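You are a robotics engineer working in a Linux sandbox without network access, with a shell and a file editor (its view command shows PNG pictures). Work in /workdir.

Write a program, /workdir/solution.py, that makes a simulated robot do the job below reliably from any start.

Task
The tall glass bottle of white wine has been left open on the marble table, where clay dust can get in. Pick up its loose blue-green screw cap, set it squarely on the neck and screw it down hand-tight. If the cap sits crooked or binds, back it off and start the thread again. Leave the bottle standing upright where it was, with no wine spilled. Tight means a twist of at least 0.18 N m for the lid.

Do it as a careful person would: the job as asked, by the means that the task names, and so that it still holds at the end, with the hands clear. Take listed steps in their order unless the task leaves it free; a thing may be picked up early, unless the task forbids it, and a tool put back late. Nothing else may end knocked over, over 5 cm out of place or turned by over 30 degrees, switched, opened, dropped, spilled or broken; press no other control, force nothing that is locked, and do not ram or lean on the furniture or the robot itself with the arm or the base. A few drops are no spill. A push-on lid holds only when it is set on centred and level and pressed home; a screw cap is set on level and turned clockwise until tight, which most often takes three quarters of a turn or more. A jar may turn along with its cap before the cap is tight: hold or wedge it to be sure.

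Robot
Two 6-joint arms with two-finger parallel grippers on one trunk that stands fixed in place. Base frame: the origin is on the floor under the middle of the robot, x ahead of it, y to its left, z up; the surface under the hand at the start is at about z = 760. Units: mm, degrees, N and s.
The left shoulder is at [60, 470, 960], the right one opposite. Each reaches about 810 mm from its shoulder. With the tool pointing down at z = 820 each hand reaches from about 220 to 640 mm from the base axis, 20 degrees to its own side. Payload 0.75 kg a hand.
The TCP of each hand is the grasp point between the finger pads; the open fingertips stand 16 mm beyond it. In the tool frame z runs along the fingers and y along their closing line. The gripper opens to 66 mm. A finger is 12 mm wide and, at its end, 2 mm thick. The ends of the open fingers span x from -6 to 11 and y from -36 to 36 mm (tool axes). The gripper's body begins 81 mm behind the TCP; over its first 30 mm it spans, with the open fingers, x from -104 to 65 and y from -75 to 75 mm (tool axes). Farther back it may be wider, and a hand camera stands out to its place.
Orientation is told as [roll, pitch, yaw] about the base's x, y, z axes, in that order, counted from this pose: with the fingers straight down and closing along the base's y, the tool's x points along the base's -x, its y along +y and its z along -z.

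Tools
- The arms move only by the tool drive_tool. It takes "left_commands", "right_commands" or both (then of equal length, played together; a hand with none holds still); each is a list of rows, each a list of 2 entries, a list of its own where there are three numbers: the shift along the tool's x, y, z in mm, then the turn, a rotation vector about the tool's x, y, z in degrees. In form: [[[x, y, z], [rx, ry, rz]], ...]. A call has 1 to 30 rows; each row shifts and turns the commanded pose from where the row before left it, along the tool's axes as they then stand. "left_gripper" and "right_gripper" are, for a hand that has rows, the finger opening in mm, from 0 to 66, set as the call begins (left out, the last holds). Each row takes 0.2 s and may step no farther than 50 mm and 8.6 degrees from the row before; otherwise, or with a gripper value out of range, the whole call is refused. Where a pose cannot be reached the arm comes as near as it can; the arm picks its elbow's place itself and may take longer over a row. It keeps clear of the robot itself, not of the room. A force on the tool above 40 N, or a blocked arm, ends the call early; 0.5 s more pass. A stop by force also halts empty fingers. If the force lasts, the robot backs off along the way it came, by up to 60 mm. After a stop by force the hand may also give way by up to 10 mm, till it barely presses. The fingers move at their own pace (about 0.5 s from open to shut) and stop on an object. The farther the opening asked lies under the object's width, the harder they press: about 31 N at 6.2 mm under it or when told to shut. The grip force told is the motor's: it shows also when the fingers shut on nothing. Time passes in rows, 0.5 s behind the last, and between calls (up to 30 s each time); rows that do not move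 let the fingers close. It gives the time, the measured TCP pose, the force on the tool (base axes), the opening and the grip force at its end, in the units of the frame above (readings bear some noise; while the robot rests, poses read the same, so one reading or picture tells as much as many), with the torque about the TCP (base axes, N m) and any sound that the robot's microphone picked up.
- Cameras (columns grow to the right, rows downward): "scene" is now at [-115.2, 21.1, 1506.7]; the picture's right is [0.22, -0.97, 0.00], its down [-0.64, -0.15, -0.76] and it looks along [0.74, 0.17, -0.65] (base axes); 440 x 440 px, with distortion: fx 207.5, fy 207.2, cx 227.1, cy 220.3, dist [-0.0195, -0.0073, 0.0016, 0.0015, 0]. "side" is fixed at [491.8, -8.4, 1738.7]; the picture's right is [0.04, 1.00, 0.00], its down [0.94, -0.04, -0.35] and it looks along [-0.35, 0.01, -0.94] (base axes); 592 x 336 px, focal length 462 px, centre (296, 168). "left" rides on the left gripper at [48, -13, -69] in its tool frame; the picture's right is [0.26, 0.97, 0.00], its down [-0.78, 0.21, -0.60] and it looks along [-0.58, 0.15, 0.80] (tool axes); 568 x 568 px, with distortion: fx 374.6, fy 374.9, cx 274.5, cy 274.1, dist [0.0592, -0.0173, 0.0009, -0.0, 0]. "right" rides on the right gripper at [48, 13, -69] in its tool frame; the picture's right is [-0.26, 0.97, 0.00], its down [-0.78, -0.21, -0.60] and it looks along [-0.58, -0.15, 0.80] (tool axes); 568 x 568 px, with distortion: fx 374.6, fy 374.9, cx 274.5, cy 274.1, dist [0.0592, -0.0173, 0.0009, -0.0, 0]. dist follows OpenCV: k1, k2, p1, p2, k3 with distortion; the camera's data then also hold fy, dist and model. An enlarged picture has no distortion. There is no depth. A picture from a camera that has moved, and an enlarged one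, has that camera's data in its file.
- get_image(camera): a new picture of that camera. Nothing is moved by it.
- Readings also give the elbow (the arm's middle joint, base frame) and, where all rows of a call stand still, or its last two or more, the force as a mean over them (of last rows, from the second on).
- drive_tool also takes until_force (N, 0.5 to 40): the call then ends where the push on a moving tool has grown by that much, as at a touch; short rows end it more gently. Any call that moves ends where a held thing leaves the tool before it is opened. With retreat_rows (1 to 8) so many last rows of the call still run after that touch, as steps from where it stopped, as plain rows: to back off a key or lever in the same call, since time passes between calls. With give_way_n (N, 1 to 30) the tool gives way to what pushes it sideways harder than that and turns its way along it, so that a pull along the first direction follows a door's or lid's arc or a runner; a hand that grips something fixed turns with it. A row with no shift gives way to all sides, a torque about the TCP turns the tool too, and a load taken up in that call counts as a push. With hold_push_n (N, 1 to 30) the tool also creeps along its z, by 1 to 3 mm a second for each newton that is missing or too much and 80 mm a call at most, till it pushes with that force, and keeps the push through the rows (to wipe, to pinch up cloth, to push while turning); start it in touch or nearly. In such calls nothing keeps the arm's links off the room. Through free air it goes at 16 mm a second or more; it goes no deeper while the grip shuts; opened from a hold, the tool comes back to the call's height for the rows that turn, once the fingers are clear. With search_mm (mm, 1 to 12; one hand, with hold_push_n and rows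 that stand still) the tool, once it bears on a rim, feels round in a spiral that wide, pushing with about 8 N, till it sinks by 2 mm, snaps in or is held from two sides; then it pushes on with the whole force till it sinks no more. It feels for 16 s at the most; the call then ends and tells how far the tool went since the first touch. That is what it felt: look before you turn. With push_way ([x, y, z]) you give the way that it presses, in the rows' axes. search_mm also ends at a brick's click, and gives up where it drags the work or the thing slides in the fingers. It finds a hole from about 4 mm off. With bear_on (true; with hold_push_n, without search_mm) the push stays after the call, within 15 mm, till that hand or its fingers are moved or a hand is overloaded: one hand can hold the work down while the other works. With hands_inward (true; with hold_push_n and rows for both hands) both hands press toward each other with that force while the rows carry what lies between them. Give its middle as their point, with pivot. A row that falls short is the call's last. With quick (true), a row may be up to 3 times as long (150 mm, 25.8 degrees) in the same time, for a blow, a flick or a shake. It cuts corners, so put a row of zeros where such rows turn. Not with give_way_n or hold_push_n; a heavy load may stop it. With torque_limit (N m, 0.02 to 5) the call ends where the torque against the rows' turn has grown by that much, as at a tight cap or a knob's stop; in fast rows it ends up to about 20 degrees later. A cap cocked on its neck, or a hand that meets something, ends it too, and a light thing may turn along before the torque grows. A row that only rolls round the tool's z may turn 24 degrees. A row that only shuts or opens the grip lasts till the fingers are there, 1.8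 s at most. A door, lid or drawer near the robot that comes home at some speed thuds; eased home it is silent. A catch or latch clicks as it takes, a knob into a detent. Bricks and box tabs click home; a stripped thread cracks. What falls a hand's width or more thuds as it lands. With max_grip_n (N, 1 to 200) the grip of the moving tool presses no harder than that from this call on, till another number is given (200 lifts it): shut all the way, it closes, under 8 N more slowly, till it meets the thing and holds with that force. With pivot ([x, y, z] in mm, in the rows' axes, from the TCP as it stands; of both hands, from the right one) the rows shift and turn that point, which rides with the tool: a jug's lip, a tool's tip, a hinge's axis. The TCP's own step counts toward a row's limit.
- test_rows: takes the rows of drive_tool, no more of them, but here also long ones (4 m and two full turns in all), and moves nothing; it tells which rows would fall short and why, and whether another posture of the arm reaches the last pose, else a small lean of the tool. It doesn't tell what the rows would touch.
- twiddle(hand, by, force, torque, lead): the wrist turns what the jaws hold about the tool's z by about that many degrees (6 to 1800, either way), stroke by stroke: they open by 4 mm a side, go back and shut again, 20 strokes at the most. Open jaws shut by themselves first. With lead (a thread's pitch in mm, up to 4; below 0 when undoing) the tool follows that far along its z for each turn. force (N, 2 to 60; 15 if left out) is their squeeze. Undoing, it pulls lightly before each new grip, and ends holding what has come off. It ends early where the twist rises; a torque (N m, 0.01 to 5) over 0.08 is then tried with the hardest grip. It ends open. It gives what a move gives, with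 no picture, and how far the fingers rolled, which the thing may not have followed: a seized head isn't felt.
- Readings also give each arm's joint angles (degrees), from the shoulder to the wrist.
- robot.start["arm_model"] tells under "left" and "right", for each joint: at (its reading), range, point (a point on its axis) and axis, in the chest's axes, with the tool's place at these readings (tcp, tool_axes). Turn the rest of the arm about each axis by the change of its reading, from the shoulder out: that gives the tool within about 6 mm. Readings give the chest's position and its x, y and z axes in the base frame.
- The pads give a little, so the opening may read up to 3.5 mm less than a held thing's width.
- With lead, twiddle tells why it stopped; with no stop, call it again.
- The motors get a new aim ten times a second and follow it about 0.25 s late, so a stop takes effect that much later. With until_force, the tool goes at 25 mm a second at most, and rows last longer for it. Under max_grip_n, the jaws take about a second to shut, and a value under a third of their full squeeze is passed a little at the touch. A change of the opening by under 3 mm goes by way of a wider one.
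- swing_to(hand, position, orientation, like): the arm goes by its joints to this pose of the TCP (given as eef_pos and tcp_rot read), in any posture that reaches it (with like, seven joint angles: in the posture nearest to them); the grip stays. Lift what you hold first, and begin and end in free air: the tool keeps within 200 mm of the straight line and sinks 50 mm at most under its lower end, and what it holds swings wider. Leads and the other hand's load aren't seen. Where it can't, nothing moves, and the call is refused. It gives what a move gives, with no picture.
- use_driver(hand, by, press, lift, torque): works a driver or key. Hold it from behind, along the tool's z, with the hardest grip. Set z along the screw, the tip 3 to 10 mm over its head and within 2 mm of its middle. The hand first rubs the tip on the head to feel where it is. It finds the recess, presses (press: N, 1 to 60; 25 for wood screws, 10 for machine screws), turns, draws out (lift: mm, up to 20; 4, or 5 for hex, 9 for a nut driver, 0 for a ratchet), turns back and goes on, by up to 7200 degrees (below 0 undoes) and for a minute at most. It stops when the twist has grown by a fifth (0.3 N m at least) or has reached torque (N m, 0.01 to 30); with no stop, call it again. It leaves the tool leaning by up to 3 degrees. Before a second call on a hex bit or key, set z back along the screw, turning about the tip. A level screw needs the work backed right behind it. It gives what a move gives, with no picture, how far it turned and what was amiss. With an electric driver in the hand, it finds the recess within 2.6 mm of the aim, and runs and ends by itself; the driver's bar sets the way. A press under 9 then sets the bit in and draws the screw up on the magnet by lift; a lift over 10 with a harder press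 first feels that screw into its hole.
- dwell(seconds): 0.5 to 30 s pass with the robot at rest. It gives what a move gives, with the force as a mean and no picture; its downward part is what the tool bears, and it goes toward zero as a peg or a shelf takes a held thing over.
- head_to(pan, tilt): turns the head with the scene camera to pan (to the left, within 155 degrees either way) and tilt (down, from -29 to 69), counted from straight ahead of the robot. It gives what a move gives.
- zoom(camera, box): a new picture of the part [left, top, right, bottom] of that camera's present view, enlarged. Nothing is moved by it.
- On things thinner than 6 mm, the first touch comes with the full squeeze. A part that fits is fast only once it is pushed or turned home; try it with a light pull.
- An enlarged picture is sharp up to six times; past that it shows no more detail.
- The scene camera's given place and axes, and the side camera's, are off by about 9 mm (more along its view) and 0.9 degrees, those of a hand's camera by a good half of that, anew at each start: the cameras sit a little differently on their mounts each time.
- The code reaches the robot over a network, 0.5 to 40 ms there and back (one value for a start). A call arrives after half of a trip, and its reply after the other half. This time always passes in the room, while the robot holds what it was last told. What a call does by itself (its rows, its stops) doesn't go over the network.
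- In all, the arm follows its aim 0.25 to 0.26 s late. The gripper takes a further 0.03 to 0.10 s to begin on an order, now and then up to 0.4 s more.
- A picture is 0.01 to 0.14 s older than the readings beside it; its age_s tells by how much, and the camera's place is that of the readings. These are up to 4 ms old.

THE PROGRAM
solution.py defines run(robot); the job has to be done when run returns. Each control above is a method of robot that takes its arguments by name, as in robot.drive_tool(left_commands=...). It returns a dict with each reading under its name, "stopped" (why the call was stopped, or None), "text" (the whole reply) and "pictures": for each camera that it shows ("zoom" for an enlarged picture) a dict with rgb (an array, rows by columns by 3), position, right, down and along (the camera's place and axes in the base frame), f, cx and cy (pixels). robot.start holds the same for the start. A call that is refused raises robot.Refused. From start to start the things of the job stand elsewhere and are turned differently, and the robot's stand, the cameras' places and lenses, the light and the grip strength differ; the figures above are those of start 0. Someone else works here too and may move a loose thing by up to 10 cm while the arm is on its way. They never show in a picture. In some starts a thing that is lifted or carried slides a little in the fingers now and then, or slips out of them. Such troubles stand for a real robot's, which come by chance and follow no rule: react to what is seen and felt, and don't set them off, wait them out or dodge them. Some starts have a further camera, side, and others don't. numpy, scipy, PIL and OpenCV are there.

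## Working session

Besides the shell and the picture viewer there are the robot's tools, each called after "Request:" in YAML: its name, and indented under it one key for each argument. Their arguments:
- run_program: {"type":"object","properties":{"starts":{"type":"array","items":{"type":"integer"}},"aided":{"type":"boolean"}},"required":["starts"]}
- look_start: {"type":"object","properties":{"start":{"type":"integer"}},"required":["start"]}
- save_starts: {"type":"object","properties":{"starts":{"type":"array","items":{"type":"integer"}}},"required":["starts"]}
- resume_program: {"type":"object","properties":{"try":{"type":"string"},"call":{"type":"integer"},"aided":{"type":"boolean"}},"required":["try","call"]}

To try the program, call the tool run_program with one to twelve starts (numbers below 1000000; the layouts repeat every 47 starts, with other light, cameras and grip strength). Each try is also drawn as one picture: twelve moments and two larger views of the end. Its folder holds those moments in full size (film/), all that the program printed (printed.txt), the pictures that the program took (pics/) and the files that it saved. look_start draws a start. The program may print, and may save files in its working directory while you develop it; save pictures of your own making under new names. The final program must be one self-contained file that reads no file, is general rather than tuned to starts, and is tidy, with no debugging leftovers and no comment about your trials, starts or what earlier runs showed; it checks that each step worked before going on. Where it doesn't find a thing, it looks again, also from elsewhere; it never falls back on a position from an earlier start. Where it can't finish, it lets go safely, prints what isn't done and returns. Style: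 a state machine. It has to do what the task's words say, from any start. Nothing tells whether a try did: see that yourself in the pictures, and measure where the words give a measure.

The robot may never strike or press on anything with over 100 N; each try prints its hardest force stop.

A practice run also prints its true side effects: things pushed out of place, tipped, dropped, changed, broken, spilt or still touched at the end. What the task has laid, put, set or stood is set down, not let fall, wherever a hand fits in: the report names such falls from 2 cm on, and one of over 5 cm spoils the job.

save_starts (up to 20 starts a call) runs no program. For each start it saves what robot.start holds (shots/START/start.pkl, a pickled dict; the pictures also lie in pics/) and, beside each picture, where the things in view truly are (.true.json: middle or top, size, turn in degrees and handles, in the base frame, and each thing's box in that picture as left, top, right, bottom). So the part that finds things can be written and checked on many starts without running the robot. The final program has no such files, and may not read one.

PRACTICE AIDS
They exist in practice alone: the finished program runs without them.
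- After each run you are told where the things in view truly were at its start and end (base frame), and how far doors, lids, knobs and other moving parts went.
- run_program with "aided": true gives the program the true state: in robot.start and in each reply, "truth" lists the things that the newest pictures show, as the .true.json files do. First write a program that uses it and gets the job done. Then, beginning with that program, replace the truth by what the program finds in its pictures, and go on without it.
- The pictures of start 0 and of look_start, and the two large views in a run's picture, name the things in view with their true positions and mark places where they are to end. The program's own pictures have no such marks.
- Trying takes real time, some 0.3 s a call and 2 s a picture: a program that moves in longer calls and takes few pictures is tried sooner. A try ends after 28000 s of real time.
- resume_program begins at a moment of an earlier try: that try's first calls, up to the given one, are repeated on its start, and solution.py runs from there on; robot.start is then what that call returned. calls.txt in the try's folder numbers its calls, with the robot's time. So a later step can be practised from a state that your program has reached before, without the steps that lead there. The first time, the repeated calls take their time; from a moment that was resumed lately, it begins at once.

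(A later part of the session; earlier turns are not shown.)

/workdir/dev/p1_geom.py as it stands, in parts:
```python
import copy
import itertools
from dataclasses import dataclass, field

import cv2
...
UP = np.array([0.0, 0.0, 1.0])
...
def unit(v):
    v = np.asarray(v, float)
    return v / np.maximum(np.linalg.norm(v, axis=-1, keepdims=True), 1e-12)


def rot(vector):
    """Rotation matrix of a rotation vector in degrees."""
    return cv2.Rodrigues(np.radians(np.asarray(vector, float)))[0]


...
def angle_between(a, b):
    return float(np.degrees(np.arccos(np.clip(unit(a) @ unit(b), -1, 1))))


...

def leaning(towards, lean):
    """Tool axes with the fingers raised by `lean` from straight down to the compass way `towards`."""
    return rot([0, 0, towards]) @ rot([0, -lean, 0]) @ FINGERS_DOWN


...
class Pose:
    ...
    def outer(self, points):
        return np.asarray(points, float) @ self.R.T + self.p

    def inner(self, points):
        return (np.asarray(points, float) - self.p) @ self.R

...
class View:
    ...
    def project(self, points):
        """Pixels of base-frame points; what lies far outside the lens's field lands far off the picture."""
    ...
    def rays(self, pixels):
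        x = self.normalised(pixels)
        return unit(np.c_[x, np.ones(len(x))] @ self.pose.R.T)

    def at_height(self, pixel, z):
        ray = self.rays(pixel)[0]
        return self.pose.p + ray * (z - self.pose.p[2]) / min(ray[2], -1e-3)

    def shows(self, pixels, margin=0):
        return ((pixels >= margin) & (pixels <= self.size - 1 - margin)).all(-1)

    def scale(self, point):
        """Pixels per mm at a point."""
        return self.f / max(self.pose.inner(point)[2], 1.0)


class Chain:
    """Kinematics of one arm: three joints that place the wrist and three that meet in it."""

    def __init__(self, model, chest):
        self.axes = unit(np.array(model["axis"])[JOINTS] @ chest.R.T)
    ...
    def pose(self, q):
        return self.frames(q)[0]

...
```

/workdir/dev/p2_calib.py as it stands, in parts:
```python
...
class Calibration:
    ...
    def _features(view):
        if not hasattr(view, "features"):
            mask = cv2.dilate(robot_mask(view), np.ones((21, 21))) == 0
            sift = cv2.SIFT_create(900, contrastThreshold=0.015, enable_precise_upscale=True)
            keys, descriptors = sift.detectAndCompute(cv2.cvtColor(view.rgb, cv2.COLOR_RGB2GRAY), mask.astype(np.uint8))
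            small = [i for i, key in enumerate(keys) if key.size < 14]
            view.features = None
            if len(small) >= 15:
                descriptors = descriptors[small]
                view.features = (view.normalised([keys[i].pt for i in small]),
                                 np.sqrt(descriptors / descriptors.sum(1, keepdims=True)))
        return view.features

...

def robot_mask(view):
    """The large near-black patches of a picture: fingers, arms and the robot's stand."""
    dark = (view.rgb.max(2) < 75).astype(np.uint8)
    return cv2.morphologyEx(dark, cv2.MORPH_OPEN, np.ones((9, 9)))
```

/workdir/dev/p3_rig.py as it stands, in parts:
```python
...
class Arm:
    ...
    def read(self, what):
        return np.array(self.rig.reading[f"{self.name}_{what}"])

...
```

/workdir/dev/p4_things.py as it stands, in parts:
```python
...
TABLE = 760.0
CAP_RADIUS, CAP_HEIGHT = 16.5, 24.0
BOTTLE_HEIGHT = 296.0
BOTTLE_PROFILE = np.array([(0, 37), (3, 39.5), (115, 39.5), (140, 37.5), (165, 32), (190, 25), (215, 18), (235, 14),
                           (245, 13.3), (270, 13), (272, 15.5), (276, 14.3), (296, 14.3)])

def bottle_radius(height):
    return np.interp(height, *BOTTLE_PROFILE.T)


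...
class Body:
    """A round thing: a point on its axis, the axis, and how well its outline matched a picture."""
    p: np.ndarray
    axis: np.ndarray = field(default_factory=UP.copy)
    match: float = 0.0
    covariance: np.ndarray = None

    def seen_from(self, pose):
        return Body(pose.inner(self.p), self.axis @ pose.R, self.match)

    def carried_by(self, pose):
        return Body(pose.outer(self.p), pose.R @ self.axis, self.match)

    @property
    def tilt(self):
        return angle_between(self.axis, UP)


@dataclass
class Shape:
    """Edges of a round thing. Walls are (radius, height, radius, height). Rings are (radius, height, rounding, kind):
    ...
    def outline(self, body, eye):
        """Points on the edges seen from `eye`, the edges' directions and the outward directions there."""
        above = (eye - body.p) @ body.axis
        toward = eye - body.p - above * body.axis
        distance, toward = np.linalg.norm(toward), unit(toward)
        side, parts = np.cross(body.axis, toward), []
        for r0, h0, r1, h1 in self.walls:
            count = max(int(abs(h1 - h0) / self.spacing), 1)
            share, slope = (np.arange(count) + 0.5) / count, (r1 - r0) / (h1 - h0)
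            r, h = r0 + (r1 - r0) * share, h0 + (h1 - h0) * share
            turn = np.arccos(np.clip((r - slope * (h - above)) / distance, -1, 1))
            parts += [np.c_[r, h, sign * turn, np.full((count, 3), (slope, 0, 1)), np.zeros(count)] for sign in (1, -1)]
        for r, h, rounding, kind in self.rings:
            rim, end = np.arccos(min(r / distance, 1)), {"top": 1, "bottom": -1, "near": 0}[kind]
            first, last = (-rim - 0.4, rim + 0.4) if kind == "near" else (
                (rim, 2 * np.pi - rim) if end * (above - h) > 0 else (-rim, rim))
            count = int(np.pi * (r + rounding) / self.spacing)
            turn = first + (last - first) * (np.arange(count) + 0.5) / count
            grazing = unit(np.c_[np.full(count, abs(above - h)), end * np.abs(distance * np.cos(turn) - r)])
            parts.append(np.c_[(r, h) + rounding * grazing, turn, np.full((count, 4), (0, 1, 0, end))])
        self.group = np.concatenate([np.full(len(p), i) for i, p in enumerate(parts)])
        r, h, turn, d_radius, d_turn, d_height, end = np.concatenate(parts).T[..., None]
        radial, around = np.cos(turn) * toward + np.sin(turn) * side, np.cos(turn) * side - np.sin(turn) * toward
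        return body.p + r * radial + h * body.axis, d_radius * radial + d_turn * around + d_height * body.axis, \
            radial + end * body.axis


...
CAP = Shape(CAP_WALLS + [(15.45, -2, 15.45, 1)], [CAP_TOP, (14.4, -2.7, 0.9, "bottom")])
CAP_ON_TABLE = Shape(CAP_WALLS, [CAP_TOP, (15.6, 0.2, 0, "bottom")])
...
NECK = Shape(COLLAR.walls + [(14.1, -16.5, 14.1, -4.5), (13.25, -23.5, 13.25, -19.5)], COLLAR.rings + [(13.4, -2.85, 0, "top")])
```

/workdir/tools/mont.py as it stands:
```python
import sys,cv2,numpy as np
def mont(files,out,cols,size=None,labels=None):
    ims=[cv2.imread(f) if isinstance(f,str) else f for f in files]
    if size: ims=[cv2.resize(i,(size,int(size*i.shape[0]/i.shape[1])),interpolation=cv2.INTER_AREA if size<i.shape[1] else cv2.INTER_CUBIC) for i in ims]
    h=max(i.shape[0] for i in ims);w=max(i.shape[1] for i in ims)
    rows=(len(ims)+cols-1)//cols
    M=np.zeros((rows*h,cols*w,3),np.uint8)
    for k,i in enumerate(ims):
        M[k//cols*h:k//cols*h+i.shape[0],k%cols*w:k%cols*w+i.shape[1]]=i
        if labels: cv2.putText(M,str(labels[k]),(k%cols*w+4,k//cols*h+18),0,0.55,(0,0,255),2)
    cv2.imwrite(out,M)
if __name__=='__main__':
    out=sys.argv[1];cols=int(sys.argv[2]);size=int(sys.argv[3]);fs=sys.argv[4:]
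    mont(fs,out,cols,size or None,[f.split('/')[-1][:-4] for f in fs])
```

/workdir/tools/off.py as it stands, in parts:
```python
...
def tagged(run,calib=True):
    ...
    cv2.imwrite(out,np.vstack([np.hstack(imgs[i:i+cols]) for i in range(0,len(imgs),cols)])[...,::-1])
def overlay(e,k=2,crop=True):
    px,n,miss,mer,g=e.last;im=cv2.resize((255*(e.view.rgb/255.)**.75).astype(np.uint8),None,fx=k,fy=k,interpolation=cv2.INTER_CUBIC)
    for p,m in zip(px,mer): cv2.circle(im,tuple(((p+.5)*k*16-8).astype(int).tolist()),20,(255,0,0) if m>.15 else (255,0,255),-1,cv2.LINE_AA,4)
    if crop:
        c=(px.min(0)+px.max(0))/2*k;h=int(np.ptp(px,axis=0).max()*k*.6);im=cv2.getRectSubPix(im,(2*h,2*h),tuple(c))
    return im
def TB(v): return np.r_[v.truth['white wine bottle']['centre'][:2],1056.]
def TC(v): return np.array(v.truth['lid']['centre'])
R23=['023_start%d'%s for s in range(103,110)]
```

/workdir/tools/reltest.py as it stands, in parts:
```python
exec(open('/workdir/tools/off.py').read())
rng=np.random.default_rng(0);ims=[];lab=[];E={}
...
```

View /workdir/out/a.png

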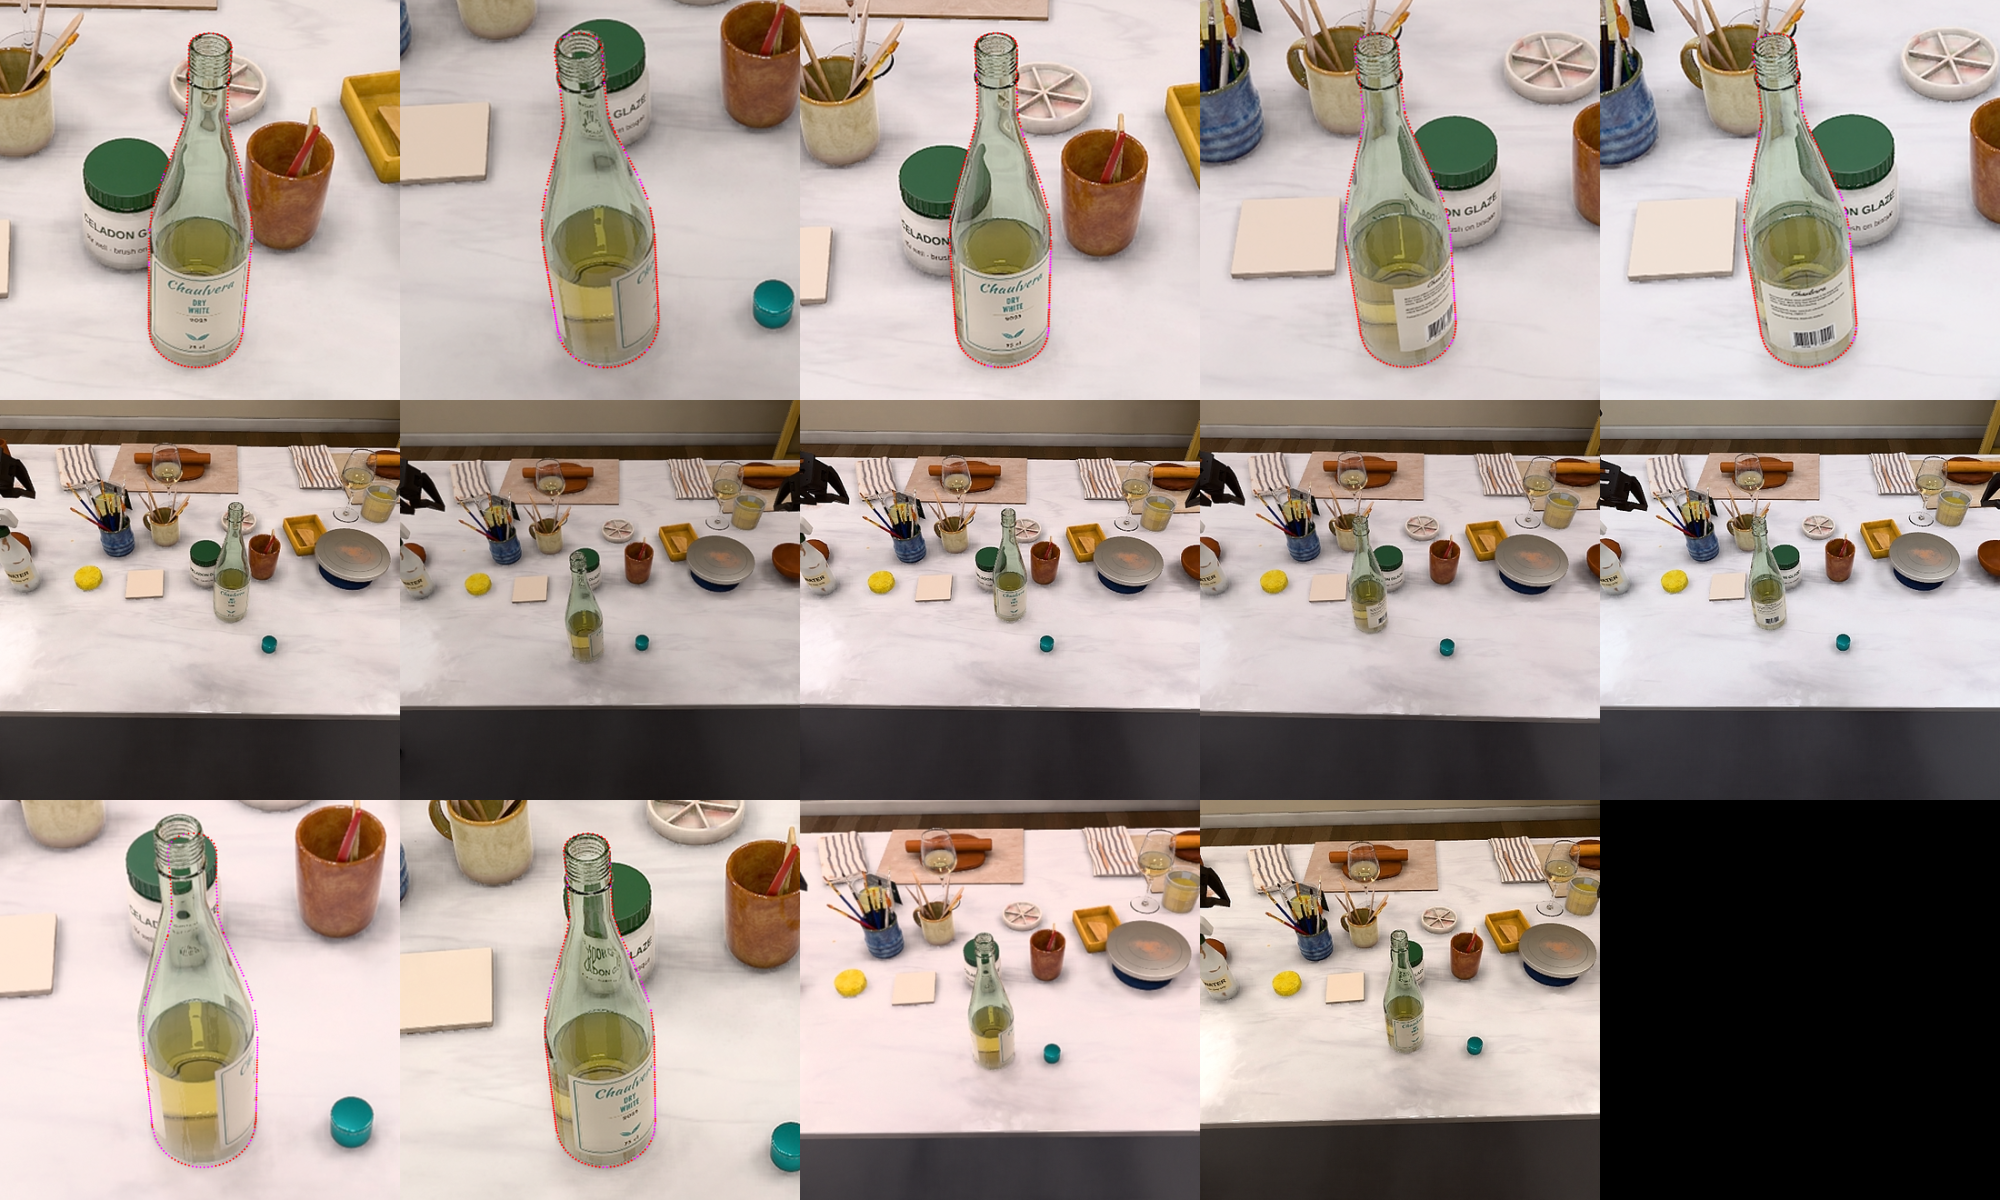

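```bash
cd /workdir && for d in runs/023_start10*; do echo $d; grep -E "^dry|stroke " $d/diag.txt | grep -v Plan | sed -E 's/t=[0-9]+ +B\(\[[^]]*\]/B/; s/C\(\[[0-9-]+ [0-9-]+ /C[/; s/^\[[0-9]+\] stroke//' | tail -4; done
```

```text
runs/023_start103
 49 total 198 G 28.9 ex [ 0.03  0.05  0.06  0.05 -0.01  0.05  0.04] w 31.7 31.6 hz [ 0.04  0.    0.01  0.17 -0.2  -0.15 -0.15] B yaw -90 tilt 0 ) C[1048.0] yaw 8 tilt 0 )
 49 total 247 G 28.7 ex [ 0.06 -0.02 -0.01  0.04  0.02  0.    0.08] w 32.1 32.1 hz [-0.13  0.02 -0.1  -0.13 -0.13 -0.17 -0.14] B yaw -90 tilt 0 ) C[1048.0] yaw -42 tilt 0 )
 21 total 268 G 28.6 ex [0.28 0.3  0.36] w 31.9 31.9 hz [-0.1  -0.38 -0.25] B yaw -90 tilt 1 ) C[1048.0] yaw -62 tilt 1 )
 7 total 275 G 28.9 ex [0.43] w 31.9 31.9 hz [-0.28] B yaw -90 tilt 1 ) C[1048.0] yaw -63 tilt 1 )
runs/023_start104
 51 total 202 G 22.1 ex [ 0.07 -0.01  0.03  0.09 -0.01  0.02  0.07] w 31.6 31.5 hz [ 0.01  0.02  0.08 -0.08 -0.14 -0.12 -0.1 ] B yaw -10 tilt 1 ) C[1049.0] yaw 11 tilt 1 )
 50 total 251 G 21.9 ex [0.04 0.03 0.03 0.07 0.03 0.12 0.2 ] w 31.5 31.5 hz [ 0.06  0.06  0.   -0.18 -0.13  0.01 -0.04] B yaw -10 tilt 1 ) C[1048.0] yaw -39 tilt 1 )
 7 total 258 G 22.3 ex [0.3] w 31.9 31.9 hz [-0.12] B yaw -10 tilt 0 ) C[1048.0] yaw -46 tilt 0 )
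 15 total 273 G 21.9 ex [0.28 0.39] w 31.3 31.4 hz [-0.17 -0.25] B yaw -11 tilt 0 ) C[1048.0] yaw -54 tilt 0 )
runs/023_start105
 50 total 200 G 32.8 ex [0.07 0.02 0.09 0.21 0.16 0.09 0.07] w 30.3 30.2 hz [ 0.04  0.1  -0.01 -0.11 -0.13  0.04 -0.03] B yaw -73 tilt 0 ) C[1049.0] yaw 12 tilt 0 )
 50 total 250 G 32.3 ex [ 0.03 -0.05  0.03  0.22  0.19  0.13  0.06] w 30.2 30.0 hz [ 0.07  0.1   0.09 -0.15 -0.01 -0.14 -0.1 ] B yaw -73 tilt 0 ) C[1048.0] yaw -37 tilt 0 )
 21 total 272 G 33.5 ex [0.09 0.17 0.33] w 29.8 29.8 hz [ 0.06 -0.26 -0.16] B yaw -73 tilt 1 ) C[1048.0] yaw -58 tilt 1 )
 22 total 293 G 27.0 ex [0.16 0.28 0.38] w 30.6 28.8 hz [-0.04 -0.09 -0.12] B yaw -73 tilt 1 ) C[1048.0] yaw -64 tilt 1 )
runs/023_start106
 51 total 203 G 23.2 ex [0.07 0.04 0.12 0.16 0.17 0.1  0.14] w 29.0 28.9 hz [-0.05 -0.01  0.04  0.07  0.1   0.12 -0.03] B yaw 144 tilt 1 ) C[1049.0] yaw -66 tilt 1 )
 51 total 255 G 23.0 ex [0.07 0.05 0.12 0.11 0.13 0.08 0.1 ] w 29.6 28.9 hz [-0.07  0.05 -0.07  0.06 -0.03  0.03  0.09] B yaw 144 tilt 1 ) C[1048.0] yaw -116 tilt 1 )
 22 total 277 G 23.1 ex [0.05 0.24 0.36] w 29.4 29.3 hz [-0.12 -0.1  -0.17] B yaw 144 tilt 0 ) C[1048.0] yaw -138 tilt 0 )
 8 total 285 G 22.6 ex [0.36] w 29.0 29.0 hz [-0.29] B yaw 141 tilt 0 ) C[1048.0] yaw -144 tilt 0 )
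runs/023_start107
 49 total 198 G 33.3 ex [0.03 0.04 0.03 0.01 0.05 0.03 0.04] w 31.3 31.3 hz [-0.09 -0.1  -0.02 -0.1  -0.05 -0.1  -0.02] B yaw 104 tilt 2 ) C[1049.0] yaw -57 tilt 2 )
 50 total 248 G 32.7 ex [ 0.02  0.03 -0.04  0.02  0.07  0.06  0.12] w 31.6 31.1 hz [-0.1  -0.03 -0.07  0.   -0.09 -0.11 -0.12] B yaw 104 tilt 1 ) C[1048.0] yaw -107 tilt 1 )
 21 total 269 G 33.7 ex [0.21 0.27 0.33] w 31.5 31.5 hz [-0.24 -0.3  -0.33] B yaw 104 tilt 1 ) C[1048.0] yaw -128 tilt 2 )
 7 total 276 G 33.0 ex [0.45] w 31.8 31.8 hz [-0.42] B yaw 104 tilt 2 ) C[1048.0] yaw -132 tilt 2 )
runs/023_start108
 51 total 201 G 23.9 ex [0.04 0.   0.04 0.03 0.05 0.1  0.08] w 31.4 31.4 hz [-0.01 -0.08 -0.06  0.03 -0.2  -0.09 -0.2 ] B yaw -5 tilt 1 ) C[1049.0] yaw 13 tilt 1 )
 51 total 251 G 23.8 ex [0.01 0.01 0.06 0.07 0.04 0.11 0.18] w 31.5 31.5 hz [-0.02 -0.04 -0.02  0.05 -0.13 -0.16 -0.27] B yaw -5 tilt 1 ) C[1048.0] yaw -38 tilt 0 )
 7 total 259 G 24.1 ex [0.34] w 31.7 31.7 hz [-0.18] B yaw -6 tilt 0 ) C[1048.0] yaw -45 tilt 0 )
 7 total 266 G 24.2 ex [0.35] w 31.6 31.6 hz [-0.13] B yaw -11 tilt 0 ) C[1048.0] yaw -51 tilt 0 )
runs/023_start109
 51 total 202 G 33.1 ex [0.06 0.01 0.03 0.07 0.06 0.05 0.05] w 31.2 31.1 hz [ 0.06  0.01 -0.01  0.11 -0.12 -0.02 -0.03] B yaw -58 tilt 1 ) C[1049.0] yaw 11 tilt 0 )
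 50 total 252 G 32.6 ex [0.02 0.01 0.02 0.   0.02 0.08 0.18] w 31.3 31.3 hz [ 0.1  -0.01  0.02  0.07 -0.08  0.05 -0.22] B yaw -58 tilt 0 ) C[1048.0] yaw -39 tilt 0 )
 8 total 260 G 32.7 ex [0.3] w 31.5 31.5 hz [-0.18] B yaw -59 tilt 0 ) C[1048.0] yaw -46 tilt 0 )
 7 total 267 G 32.1 ex [0.37] w 31.3 31.3 hz [-0.21] B yaw -61 tilt 0 ) C[1048.0] yaw -52 tilt 0 )
```

```bash
cd /workdir && python3 - <<'E'
s=open('dev/p4_things.py').read()
s=s.replace("        self.group = np.concatenate([np.full(len(p), i) for i, p in enumerate(parts)])\n","")
a=s.index('BOTTLE_PROFILE =');b=s.index('def bottle_radius')
s=s[:a]+'''BOTTLE_PROFILE = np.array([(4, 39.3), (120, 39.4), (140, 37.0), (165, 30.3), (190, 24.3), (215, 17.8), (235, 14.0),
                           (274, 13.4), (292, 14.1)])
SEAT_DEPTH = 17.5


'''+s[b:]
s=s.replace('''    return np.interp(height, *BOTTLE_PROFILE.T)
''','''    return np.maximum(np.interp(height, *BOTTLE_PROFILE.T), 15.5)
''')
s=s.replace('''    """A round thing: a point on its axis, the axis, and how well its outline matched a picture."""''','''    """A round thing: the middle of its opening, its axis, and how well its outline matched a picture."""''')
s=s.replace("    covariance: np.ndarray = None\n","")
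s=s.replace('''    @property
    def tilt(self):''','''    @property
    def middle(self):
        return self.p + CAP_HEIGHT / 2 * self.axis

    @property
    def tilt(self):''')
s+='''BOTTLE = Shape([(r0, h0 - BOTTLE_HEIGHT, r1, h1 - BOTTLE_HEIGHT) for (h0, r0), (h1, r1) in zip(BOTTLE_PROFILE, BOTTLE_PROFILE[1:])],
               NECK.rings + [(35, 4 - BOTTLE_HEIGHT, 4, "bottom")], 3.0)
'''
open('dev/p4_things.py','w').write(s)

s=open('dev/p2_calib.py').read()
a=s.index('def robot_mask');s=s[:a].rstrip()+'\n'
s=s.replace("robot_mask(view), np.ones","view.robot_mask(9), np.ones")
open('dev/p2_calib.py','w').write(s)
s=open('dev/p1_geom.py').read()
s=s.replace('''        return self.f / max(self.pose.inner(point)[2], 1.0)
''','''        return self.f / max(self.pose.inner(point)[2], 1.0)

    def robot_mask(self, width):
        """The near-black patches at least `width` pixels wide: fingers, arms and the robot's stand."""
        dark = (self.rgb.max(2) < 75) & (np.ptp(self.rgb, axis=2) < 28)
        return cv2.morphologyEx(dark.astype(np.uint8), cv2.MORPH_OPEN, np.ones((int(width) | 1,) * 2))
''')
s=s.replace("import itertools\n","import itertools\nfrom collections import Counter\n")
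s=s.replace('''def leaning(towards''','''def turn_onto(a, b):
    """The shortest rotation vector that turns the direction a onto b."""
    return unit(np.cross(a, b)) * angle_between(a, b)


def leaning(towards''')
open('dev/p1_geom.py','w').write(s)
E
cat > dev/p5_vision.py <<'E'


# ---------------------------------------------------------------- vision

GOOD_MATCH = 0.4


def sample(image, pixels):
    pixels = np.asarray(pixels, np.float32)
    return cv2.remap(image, pixels[..., 0], pixels[..., 1], cv2.INTER_LINEAR, borderMode=cv2.BORDER_REPLICATE)


def tealness(colours):
    """Near 1 on the cap's blue-green, about 0 on greys and lower on warm colours."""
    red, green, blue = np.moveaxis(colours, -1, 0)
    return ((green + blue) / 2 - 0.35 * np.abs(green - blue) - red) / (colours.max(-1) + 18)


def wine_likeness(colours):
    red, green, blue = np.moveaxis(colours, -1, 0)
    return (np.minimum(red, green) - blue - np.abs(red - green)) / (colours.max(-1) + 18)


def edges_of(shape, body, view):
    """The shape's edge points, their pixels and the outward normals in the picture."""
    points, along, outward = shape.outline(body, view.pose.p)
    pixels = view.project(points)
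    normals = unit(view.project(points + 0.1 * along) - pixels) @ [[0, 1], [-1, 0]]
    return points, pixels, normals * np.sign(((view.project(points + 0.1 * outward) - pixels) * normals).sum(1))[:, None]


class Edges:
    """How much a picture looks like an edge at given pixels, across given outward normals."""

    def __init__(self, view, blur, robot):
        self.view, self.blur, self.robot = view, max(blur, 0.8), robot.astype(np.float32)
        self.colours = cv2.GaussianBlur(view.rgb.astype(np.float32), (0, 0), self.blur)
        self.faint = 0.1 * np.percentile(self.colours[::4, ::4], 90) + 3

    def across(self, pixels, normals, distance):
        return sample(self.colours, pixels - distance * normals), sample(self.colours, pixels + distance * normals)

    def in_sight(self, pixels, normals):
        return self.view.shows(pixels, 2) * (1 - sample(self.robot, pixels - (2 * self.blur + 1) * normals))

    def __call__(self, pixels, normals):
        inside, outside = self.across(pixels, normals, self.blur)
        step = np.linalg.norm(inside - outside, axis=-1)
        return step / (step + self.faint) * self.in_sight(pixels, normals) * self.likeness(pixels, normals)


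class GlassEdges(Edges):
    """Glass is darker than what lies behind it, unless that is dark itself."""

    def likeness(self, pixels, normals):
        inside, outside = self.across(pixels, normals, 1.5 * self.blur)
        darker = (outside - inside).mean(-1) / self.faint
        return np.maximum(np.clip(0.6 + 2 * darker, 0.3, 1), np.clip(1.3 - outside.mean(-1) / (4 * self.faint), 0, 0.8))


class CapEdges(Edges):
    """The cap's colour lies on the inside only."""

    def likeness(self, pixels, normals):
        inside, outside = map(tealness, self.across(pixels, normals, 2.2 * self.blur + 1))
        return np.clip((inside - outside - 0.02) / 0.12, 0, 1) * np.clip((0.13 - outside) / 0.1, 0.1, 1)


def slide(shape, body, edges, reach, depth):
    """Places, up to `reach` mm across the view and `depth` mm along it, where the outline matches best."""
    view, found = edges.view, []
    eye, distance, span = view.pose.p, np.linalg.norm(body.p - view.pose.p), reach * view.scale(body.p)
    steps = np.linspace(-span, span, 2 * min(int(span / (1.3 * edges.blur)), 60) + 3)
    shifts = np.stack(np.meshgrid(steps, steps), -1).reshape(-1, 2)
    count = int(depth / (0.035 * distance) + 0.5)
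    for farther in distance * (1 + 0.035 * np.arange(-count, count + 1)):
        _, pixels, normals = edges_of(shape, Body(eye + farther * unit(body.p - eye), body.axis), view)
        every = slice(None, None, max(len(pixels) // 60, 1))
        scores = edges(pixels[every, None] + shifts, normals[every, None]).mean(0)
        grid = scores.reshape(len(steps), -1)
        for best in np.flatnonzero((grid == ndimage.maximum_filter(grid, 5)) & (grid > 0.85 * grid.max())):
            found.append(Body(eye + farther * view.rays(view.project(body.p) + shifts[best])[0], body.axis, scores[best]))
    return sorted(found, key=lambda place: -place.match)


def fit(shape, body, levels, guess, sigma):
    """Refine a body's place and tilt on ever finer edges. `sigma`: how far x, y, z and tilt may be off the guess."""
    prior, view = 1 / np.r_[sigma, sigma[3], sigma[3]] ** 2, levels[0].view
    for edges in np.repeat(levels, 3):
        scale, spread = view.scale(body.p), 1.6 * edges.blur
        points, pixels, normals = edges_of(shape, body, view)
        offsets = np.linspace(-2.4 * spread, 2.4 * spread, 21)
        strength = edges(pixels[:, None] + offsets[:, None] * normals[:, None], normals[:, None])
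        peaks = (strength[:, 1:-1] >= strength[:, :-2]) & (strength[:, 1:-1] > strength[:, 2:])
        merit = peaks * strength[:, 1:-1] ** 2 * np.exp(-0.5 * (offsets[1:-1] / spread) ** 2)
        rows, best = np.arange(len(points)), merit.argmax(1)
        a, b, c = (strength[rows, best + i] for i in range(3))
        miss = offsets[best + 1] + (offsets[1] - offsets[0]) * np.clip((a - c) / np.minimum(2 * (a + c - 2 * b), -1e-6), -0.5, 0.5)
        weight = merit[rows, best] / (1 + (miss / spread) ** 2) / ((0.2 * scale) ** 2 + 0.5)
        gain = np.stack([((view.project(points + 0.1 * e) - pixels) * normals).sum(1) * 10 for e in np.eye(3)], 1)
        gain = np.c_[gain, np.radians(np.cross(points - body.p, gain))]
        off = np.r_[body.p - guess.p, turn_onto(guess.axis, body.axis)]
        step = np.linalg.solve(np.diag(prior) + gain.T * weight @ gain, gain.T @ (weight * miss) - prior * off)
        shown = max(edges.in_sight(pixels[:, None], normals[:, None]).sum(), 0.6 * len(points))
        body = Body(body.p + step[:3], rot(step[3:]) @ body.axis, np.sqrt(merit[rows, best]).sum() / shown)
    return body


def locate(shape, view, guess, reach, tilt=1.0, height=None):
    """The best fit of a shape within `reach` mm of a guess, which may be off by about `tilt` and `height`."""
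    scale, kind = view.scale(guess.p), CapEdges if shape in (CAP, CAP_ON_TABLE) else GlassEdges
    if not view.shows(view.project(guess.p), -reach * scale - 0.3 * view.size[0]) or scale > 25:
        return Body(guess.p, guess.axis)
    robot = view.robot_mask(max(5 * scale, 3))
    levels = [kind(view, blur * shape.spacing * scale, robot) for blur in (0.55, 0.3, 0.15)]
    sigma = np.array([0.6 * reach, 0.6 * reach, height or 0.6 * reach, tilt])
    depth = 1.5 / np.linalg.norm(unit(guess.p - view.pose.p) / sigma[:3])
    starts = slide(shape, guess, levels[0], reach, depth)[:4] or [guess]
    return max((fit(shape, start, levels, guess, sigma) for start in starts), key=lambda body: body.match)


def bottle_places(view):
    """Where on the table a picture shows the bottle's outline round the wine's colour, the likeliest first."""
    edges, found = GlassEdges(view, 1.0, view.robot_mask(7)), []
    wine = np.clip(wine_likeness(edges.colours) / 0.3, 0, 1)
    offsets = np.array(list(itertools.product(np.arange(-48, 50, 6), np.arange(-48, 50, 4), [0])))
    for x, y in itertools.product(range(150, 700, 100), range(-500, 550, 100)):
        mouth = np.array([x, y, TABLE + BOTTLE_HEIGHT])
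        points, _, normals = edges_of(BOTTLE, Body(mouth), view)
        scores = edges(view.project(points[::4, None] + offsets), normals[::4, None]).mean(0)
        core = mouth - np.outer(np.linspace(0.6, 0.75, 4) * BOTTLE_HEIGHT, UP)
        scores *= 0.4 + 0.6 * sample(wine, view.project(core[:, None] + offsets)).mean(0)
        found.append(Body(mouth + offsets[scores.argmax()], match=scores.max()))
    return sorted(found, key=lambda place: -place.match)


def teal_spots(view):
    """Middle pixel and area of each patch in the cap's colour, the largest first."""
    colours = cv2.GaussianBlur(view.rgb.astype(np.float32), (0, 0), 1.0)
    teal = (tealness(colours) > 0.3) & (np.abs(colours[..., 1] - colours[..., 2]) < 0.28 * colours.max(-1))
    labels, count = ndimage.label(ndimage.binary_fill_holes(ndimage.binary_opening(teal, iterations=2)))
    spots = [(np.argwhere(labels == n).mean(0)[::-1], (labels == n).sum()) for n in range(1, count + 1)]
    return sorted(spots, key=lambda spot: -spot[1])


def cap_places(view):
    """Where on the table a picture shows a patch of the cap's colour and size, the likeliest first."""
    found = []
    for pixel, area in teal_spots(view):
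        middle = view.at_height(pixel, TABLE + CAP_HEIGHT / 2)
        share = area / (2 * CAP_RADIUS * view.scale(middle)) ** 2
        if 0.15 < share < 2.2 and 50 < middle[0] < 800 and abs(middle[1]) < 800:
            found.append(Body(middle - CAP_HEIGHT / 2 * UP, match=-abs(np.log(share / 0.8))))
    return sorted(found, key=lambda place: -place.match)


def fused(measurements):
    """One vector from several, each given with its line of sight and its errors sideways, upward and along that."""
    total, weighted = np.zeros((3, 3)), np.zeros(3)
    for value, sight, sigma in measurements:
        sideways = unit(np.cross(sight, UP))
        axes = np.array([sideways, np.cross(sideways, unit(sight)), unit(sight)]) / np.array(sigma)[:, None]
        total, weighted = total + axes.T @ axes, weighted + axes.T @ axes @ value
    return np.linalg.solve(total, weighted)
E
python3 - <<'E'
s=open('/workdir/tools/off.py').read()
a=s.index('def overlay');b=s.index('def TB')
s=s[:a]+'''def overlay(shape,body,view,k=2,crop=True):
    px=edges_of(shape,body,view)[1];im=cv2.resize((255*(view.rgb/255.)**.75).astype(np.uint8),None,fx=k,fy=k,interpolation=cv2.INTER_CUBIC)
    r=max(10,int(np.ptp(px,axis=0).max()*k/22))
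    for p in px: cv2.circle(im,tuple(((p+.5)*k*16-8).astype(int).tolist()),r,(255,0,0),-1,cv2.LINE_AA,4)
    if crop:
        c=(px.min(0)+px.max(0))/2*k;h=int(min(np.ptp(px,axis=0).max()*k*.65,600))+4;im=cv2.getRectSubPix(im,(2*h,2*h),tuple(np.clip(c,0,view.size[0]*k-1)))
    return im
'''+s[b:]
open('/workdir/tools/off.py','w').write(s)
E
cat > /tmp/a.py <<'E'
exec(open('/workdir/tools/off.py').read())
for run in R23:
    L,V,c=tagged(run)
    for v in V:
        if v.tag=='wide':
            t=time.time();P=bottle_places(v);print(run,[( (p.p-TB(v))[:2].round().tolist(),round(float(p.match),2)) for p in P[:4]],'%.1f'%(time.time()-t),[((p.middle-TC(v))[:2].round().tolist(),round(float(p.match),2)) for p in cap_places(v)]);C=cap_places(v)[0]
        if v.tag in('bottle','bottle2'):
            t=time.time();b=locate(BOTTLE,v,P[0],14,.5,3);print('   ',(b.p-TB(v)).round(1),b.match.round(2),'%.1f'%(time.time()-t),[locate(BOTTLE,v,Body(P[0].p+d),14,.5,3).match.round(2) for d in ([35,0,0],[0,35,0],[-35,0,0],[0,-35,0])])
        if v.tag=='cap':
            b=locate(CAP_ON_TABLE,v,C,10,1,2);print('    cap',(b.middle-TC(v)).round(1),b.match.round(2))
    print('   hand',[[((p.middle-TC(v))[:2].round().tolist()) for p in cap_places(v)] for v in V if v.tag in('survey','prepick')])
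    print('   hand',[[((p.p-TB(v))[:2].round().tolist(),round(float(p.match),2)) for p in bottle_places(v)[:1]] for v in V if v.tag in('survey',)][:8])
E
python3 /tmp/a.py
```

```text
023_start103 [([6.0, 7.0], 0.56), ([28.0, 3.0], 0.33), ([224.0, -189.0], 0.27), ([224.0, 327.0], 0.25)] 0.4 [([6.0, 4.0], -0.03)]
    [7.1 6.1 1.2] 0.61 0.0 [np.float64(0.62), np.float64(0.17), np.float64(0.61), np.float64(0.22)]
    cap [ 7.3  4.3 -1.8] 0.78
    [7.4 6.1 1. ] 0.61 0.0 [np.float64(0.62), np.float64(0.17), np.float64(0.61), np.float64(0.22)]
   hand [[[-2.0, 10.0]], [[6.0, 5.0]], [[4.0, 4.0]], [], [], [], [], [], [], [[12.0, 5.0]], [], [], [], [], [[7.0, -0.0]]]
   hand [[([6.0, 3.0], 0.51)], [([6.0, 7.0], 0.51)], [([6.0, 3.0], 0.45)], [([6.0, 11.0], 0.38)], [([18.0, -13.0], 0.32)], [([218.0, 239.0], 0.22)], [([18.0, -1.0], 0.23)], [([12.0, 7.0], 0.44)]]
023_start104 [([2.0, 8.0], 0.57), ([-62.0, 0.0], 0.27), ([42.0, 12.0], 0.27), ([2.0, -12.0], 0.26)] 0.4 [([-1.0, 6.0], -0.1)]
    [-3.4  7.  -1.3] 0.58 0.0 [np.float64(0.45), np.float64(0.16), np.float64(0.58), np.float64(0.21)]
    cap [ 0.7  6.3 -2.3] 0.78
    [-3.3  7.  -1.4] 0.58 0.0 [np.float64(0.45), np.float64(0.16), np.float64(0.58), np.float64(0.21)]
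   hand [[[0.0, 3.0]], [[-4.0, 5.0]], [], [[-5.0, 5.0]], [], [], [], [], [], [], [], [[-5.0, 4.0]], [], [], [[-1.0, 2.0]]]
   hand [[([-4.0, 4.0], 0.5)], [([248.0, 44.0], 0.23)], [([-4.0, 8.0], 0.26)], [([314.0, 256.0], 0.2)], [([272.0, -164.0], 0.19)], [([-4.0, 12.0], 0.23)], [([-10.0, 8.0], 0.18)], [([248.0, -120.0], 0.15)]]
023_start105 [([1.0, -5.0], 0.6), ([23.0, -1.0], 0.39), ([201.0, 279.0], 0.25), ([201.0, -205.0], 0.24)] 0.4 [([-2.0, -2.0], -0.04)]
    [-2.1 -3.8 -0.3] 0.64 0.0 [np.float64(0.64), np.float64(0.2), np.float64(0.64), np.float64(0.23)]
    cap [ 0.4 -2.5 -2.9] 0.79
    [-2.1 -3.7 -0.4] 0.64 0.0 [np.float64(0.64), np.float64(0.2), np.float64(0.64), np.float64(0.23)]
   hand [[[-3.0, 0.0]], [[-1.0, -1.0]], [[-10.0, -8.0]], [[-2.0, -2.0]], [], [], [], [], [], [[-3.0, -2.0]], [], [[-4.0, -1.0]], [], [], [[-10.0, -6.0]]]
   hand [[([-5.0, -9.0], 0.54)], [([1.0, -1.0], 0.43)], [([-5.0, -9.0], 0.43)], [([1.0, -1.0], 0.4)], [([-5.0, -13.0], 0.23)], [([201.0, 279.0], 0.27)], [([7.0, -13.0], 0.27)], [([1.0, -1.0], 0.27)]]
023_start106 [([-6.0, 0.0], 0.55), ([248.0, 212.0], 0.27), ([-52.0, 4.0], 0.24), ([212.0, -280.0], 0.24)] 0.4 [([-7.0, 1.0], -0.02)]
    [-7.2 -0.3  1.2] 0.54 0.0 [np.float64(0.5), np.float64(0.21), np.float64(0.48), np.float64(0.17)]
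    cap [-5.6  1.  -2.3] 0.78
    [-1.6  0.5 -3.8] 0.55 0.0 [np.float64(0.52), np.float64(0.22), np.float64(0.48), np.float64(0.17)]
   hand [[[-14.0, -2.0]], [[-13.0, 0.0]], [[-16.0, -3.0]], [[-14.0, -0.0]], [], [], [], [], [], [[-14.0, 1.0]], [[-17.0, -4.0]], [[-14.0, -1.0]], [], [], [[-12.0, -2.0]]]
   hand [[([-12.0, 0.0], 0.5)], [([-18.0, -4.0], 0.41)], [([-6.0, -12.0], 0.44)], [([-12.0, 4.0], 0.48)], [([236.0, -244.0], 0.25)], [([-18.0, -4.0], 0.38)], [([-6.0, 0.0], 0.42)], [([-12.0, 0.0], 0.23)]]
023_start107 [([1.0, 6.0], 0.56), ([231.0, -274.0], 0.25), ([249.0, 218.0], 0.25), ([249.0, 74.0], 0.24)] 0.4 [([4.0, 6.0], -0.02)]
    [-0.3  6.9 -0.9] 0.59 0.0 [np.float64(0.52), np.float64(0.24), np.float64(0.59), np.float64(0.2)]
    cap [ 5.7  5.6 -2.6] 0.79
    [ 6.   8.1 -3.9] 0.6 0.0 [np.float64(0.5), np.float64(0.26), np.float64(0.6), np.float64(0.22)]
   hand [[[4.0, 10.0]], [[1.0, 5.0]], [[1.0, 0.0]], [[0.0, 6.0]], [], [], [], [], [], [[10.0, 9.0]], [], [[0.0, 5.0]], [], [], [[5.0, 3.0]]]
   hand [[([1.0, 6.0], 0.52)], [([-5.0, 6.0], 0.37)], [([1.0, 2.0], 0.42)], [([-5.0, 6.0], 0.37)], [([1.0, 6.0], 0.23)], [([1.0, 18.0], 0.39)], [([1.0, 6.0], 0.43)], [([7.0, 14.0], 0.25)]]
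023_start108 [([-11.0, 7.0], 0.49), ([-5.0, 11.0], 0.38), ([23.0, 11.0], 0.33), ([23.0, 7.0], 0.28)] 0.4 [([-4.0, 11.0], -0.1)]
    [-0.9  9.1 -7.7] 0.49 0.0 [np.float64(0.34), np.float64(0.17), np.float64(0.45), np.float64(0.14)]
    cap [ 1.6 10.6 -7.8] 0.72
    [-1.   9.1 -7.7] 0.5 0.0 [np.float64(0.34), np.float64(0.18), np.float64(0.45), np.float64(0.14)]
   hand [[[-2.0, 6.0]], [[-13.0, 5.0]], [], [[-15.0, 5.0]], [], [], [], [], [], [[-3.0, 7.0]], [[-11.0, 0.0]], [[-14.0, 4.0]], [], [], [[-10.0, 0.0]]]
   hand [[([1.0, 3.0], 0.44)], [([-17.0, 3.0], 0.37)], [([1.0, -13.0], 0.25)], [([313.0, 219.0], 0.2)], [([241.0, -129.0], 0.18)], [([313.0, 215.0], 0.22)], [([289.0, 271.0], 0.2)], [([-29.0, -13.0], 0.17)]]
023_start109 [([-3.0, -1.0], 0.62), ([1.0, -1.0], 0.6), ([297.0, 103.0], 0.28), ([273.0, -253.0], 0.26)] 0.4 [([-2.0, 1.0], -0.05)]
    [ 0.9 -0.1 -2.7] 0.59 0.0 [np.float64(0.59), np.float64(0.19), np.float64(0.59), np.float64(0.27)]
    cap [ 1.4  0.6 -4.1] 0.78
    [ 0.6 -0.1 -2.3] 0.59 0.0 [np.float64(0.59), np.float64(0.19), np.float64(0.59), np.float64(0.26)]
   hand [[[-12.0, 6.0]], [[-3.0, -1.0]], [[-4.0, -5.0]], [[-5.0, 1.0]], [], [], [], [], [], [[2.0, 1.0]], [], [[-5.0, -0.0]], [], [], [[-2.0, 1.0]]]
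   hand [[([-3.0, -1.0], 0.42)], [([-3.0, -1.0], 0.55)], [([-3.0, 3.0], 0.31)], [([-3.0, 3.0], 0.45)], [([225.0, -433.0], 0.23)], [([1.0, 11.0], 0.31)], [([7.0, -5.0], 0.24)], [([7.0, 7.0], 0.29)]]
```

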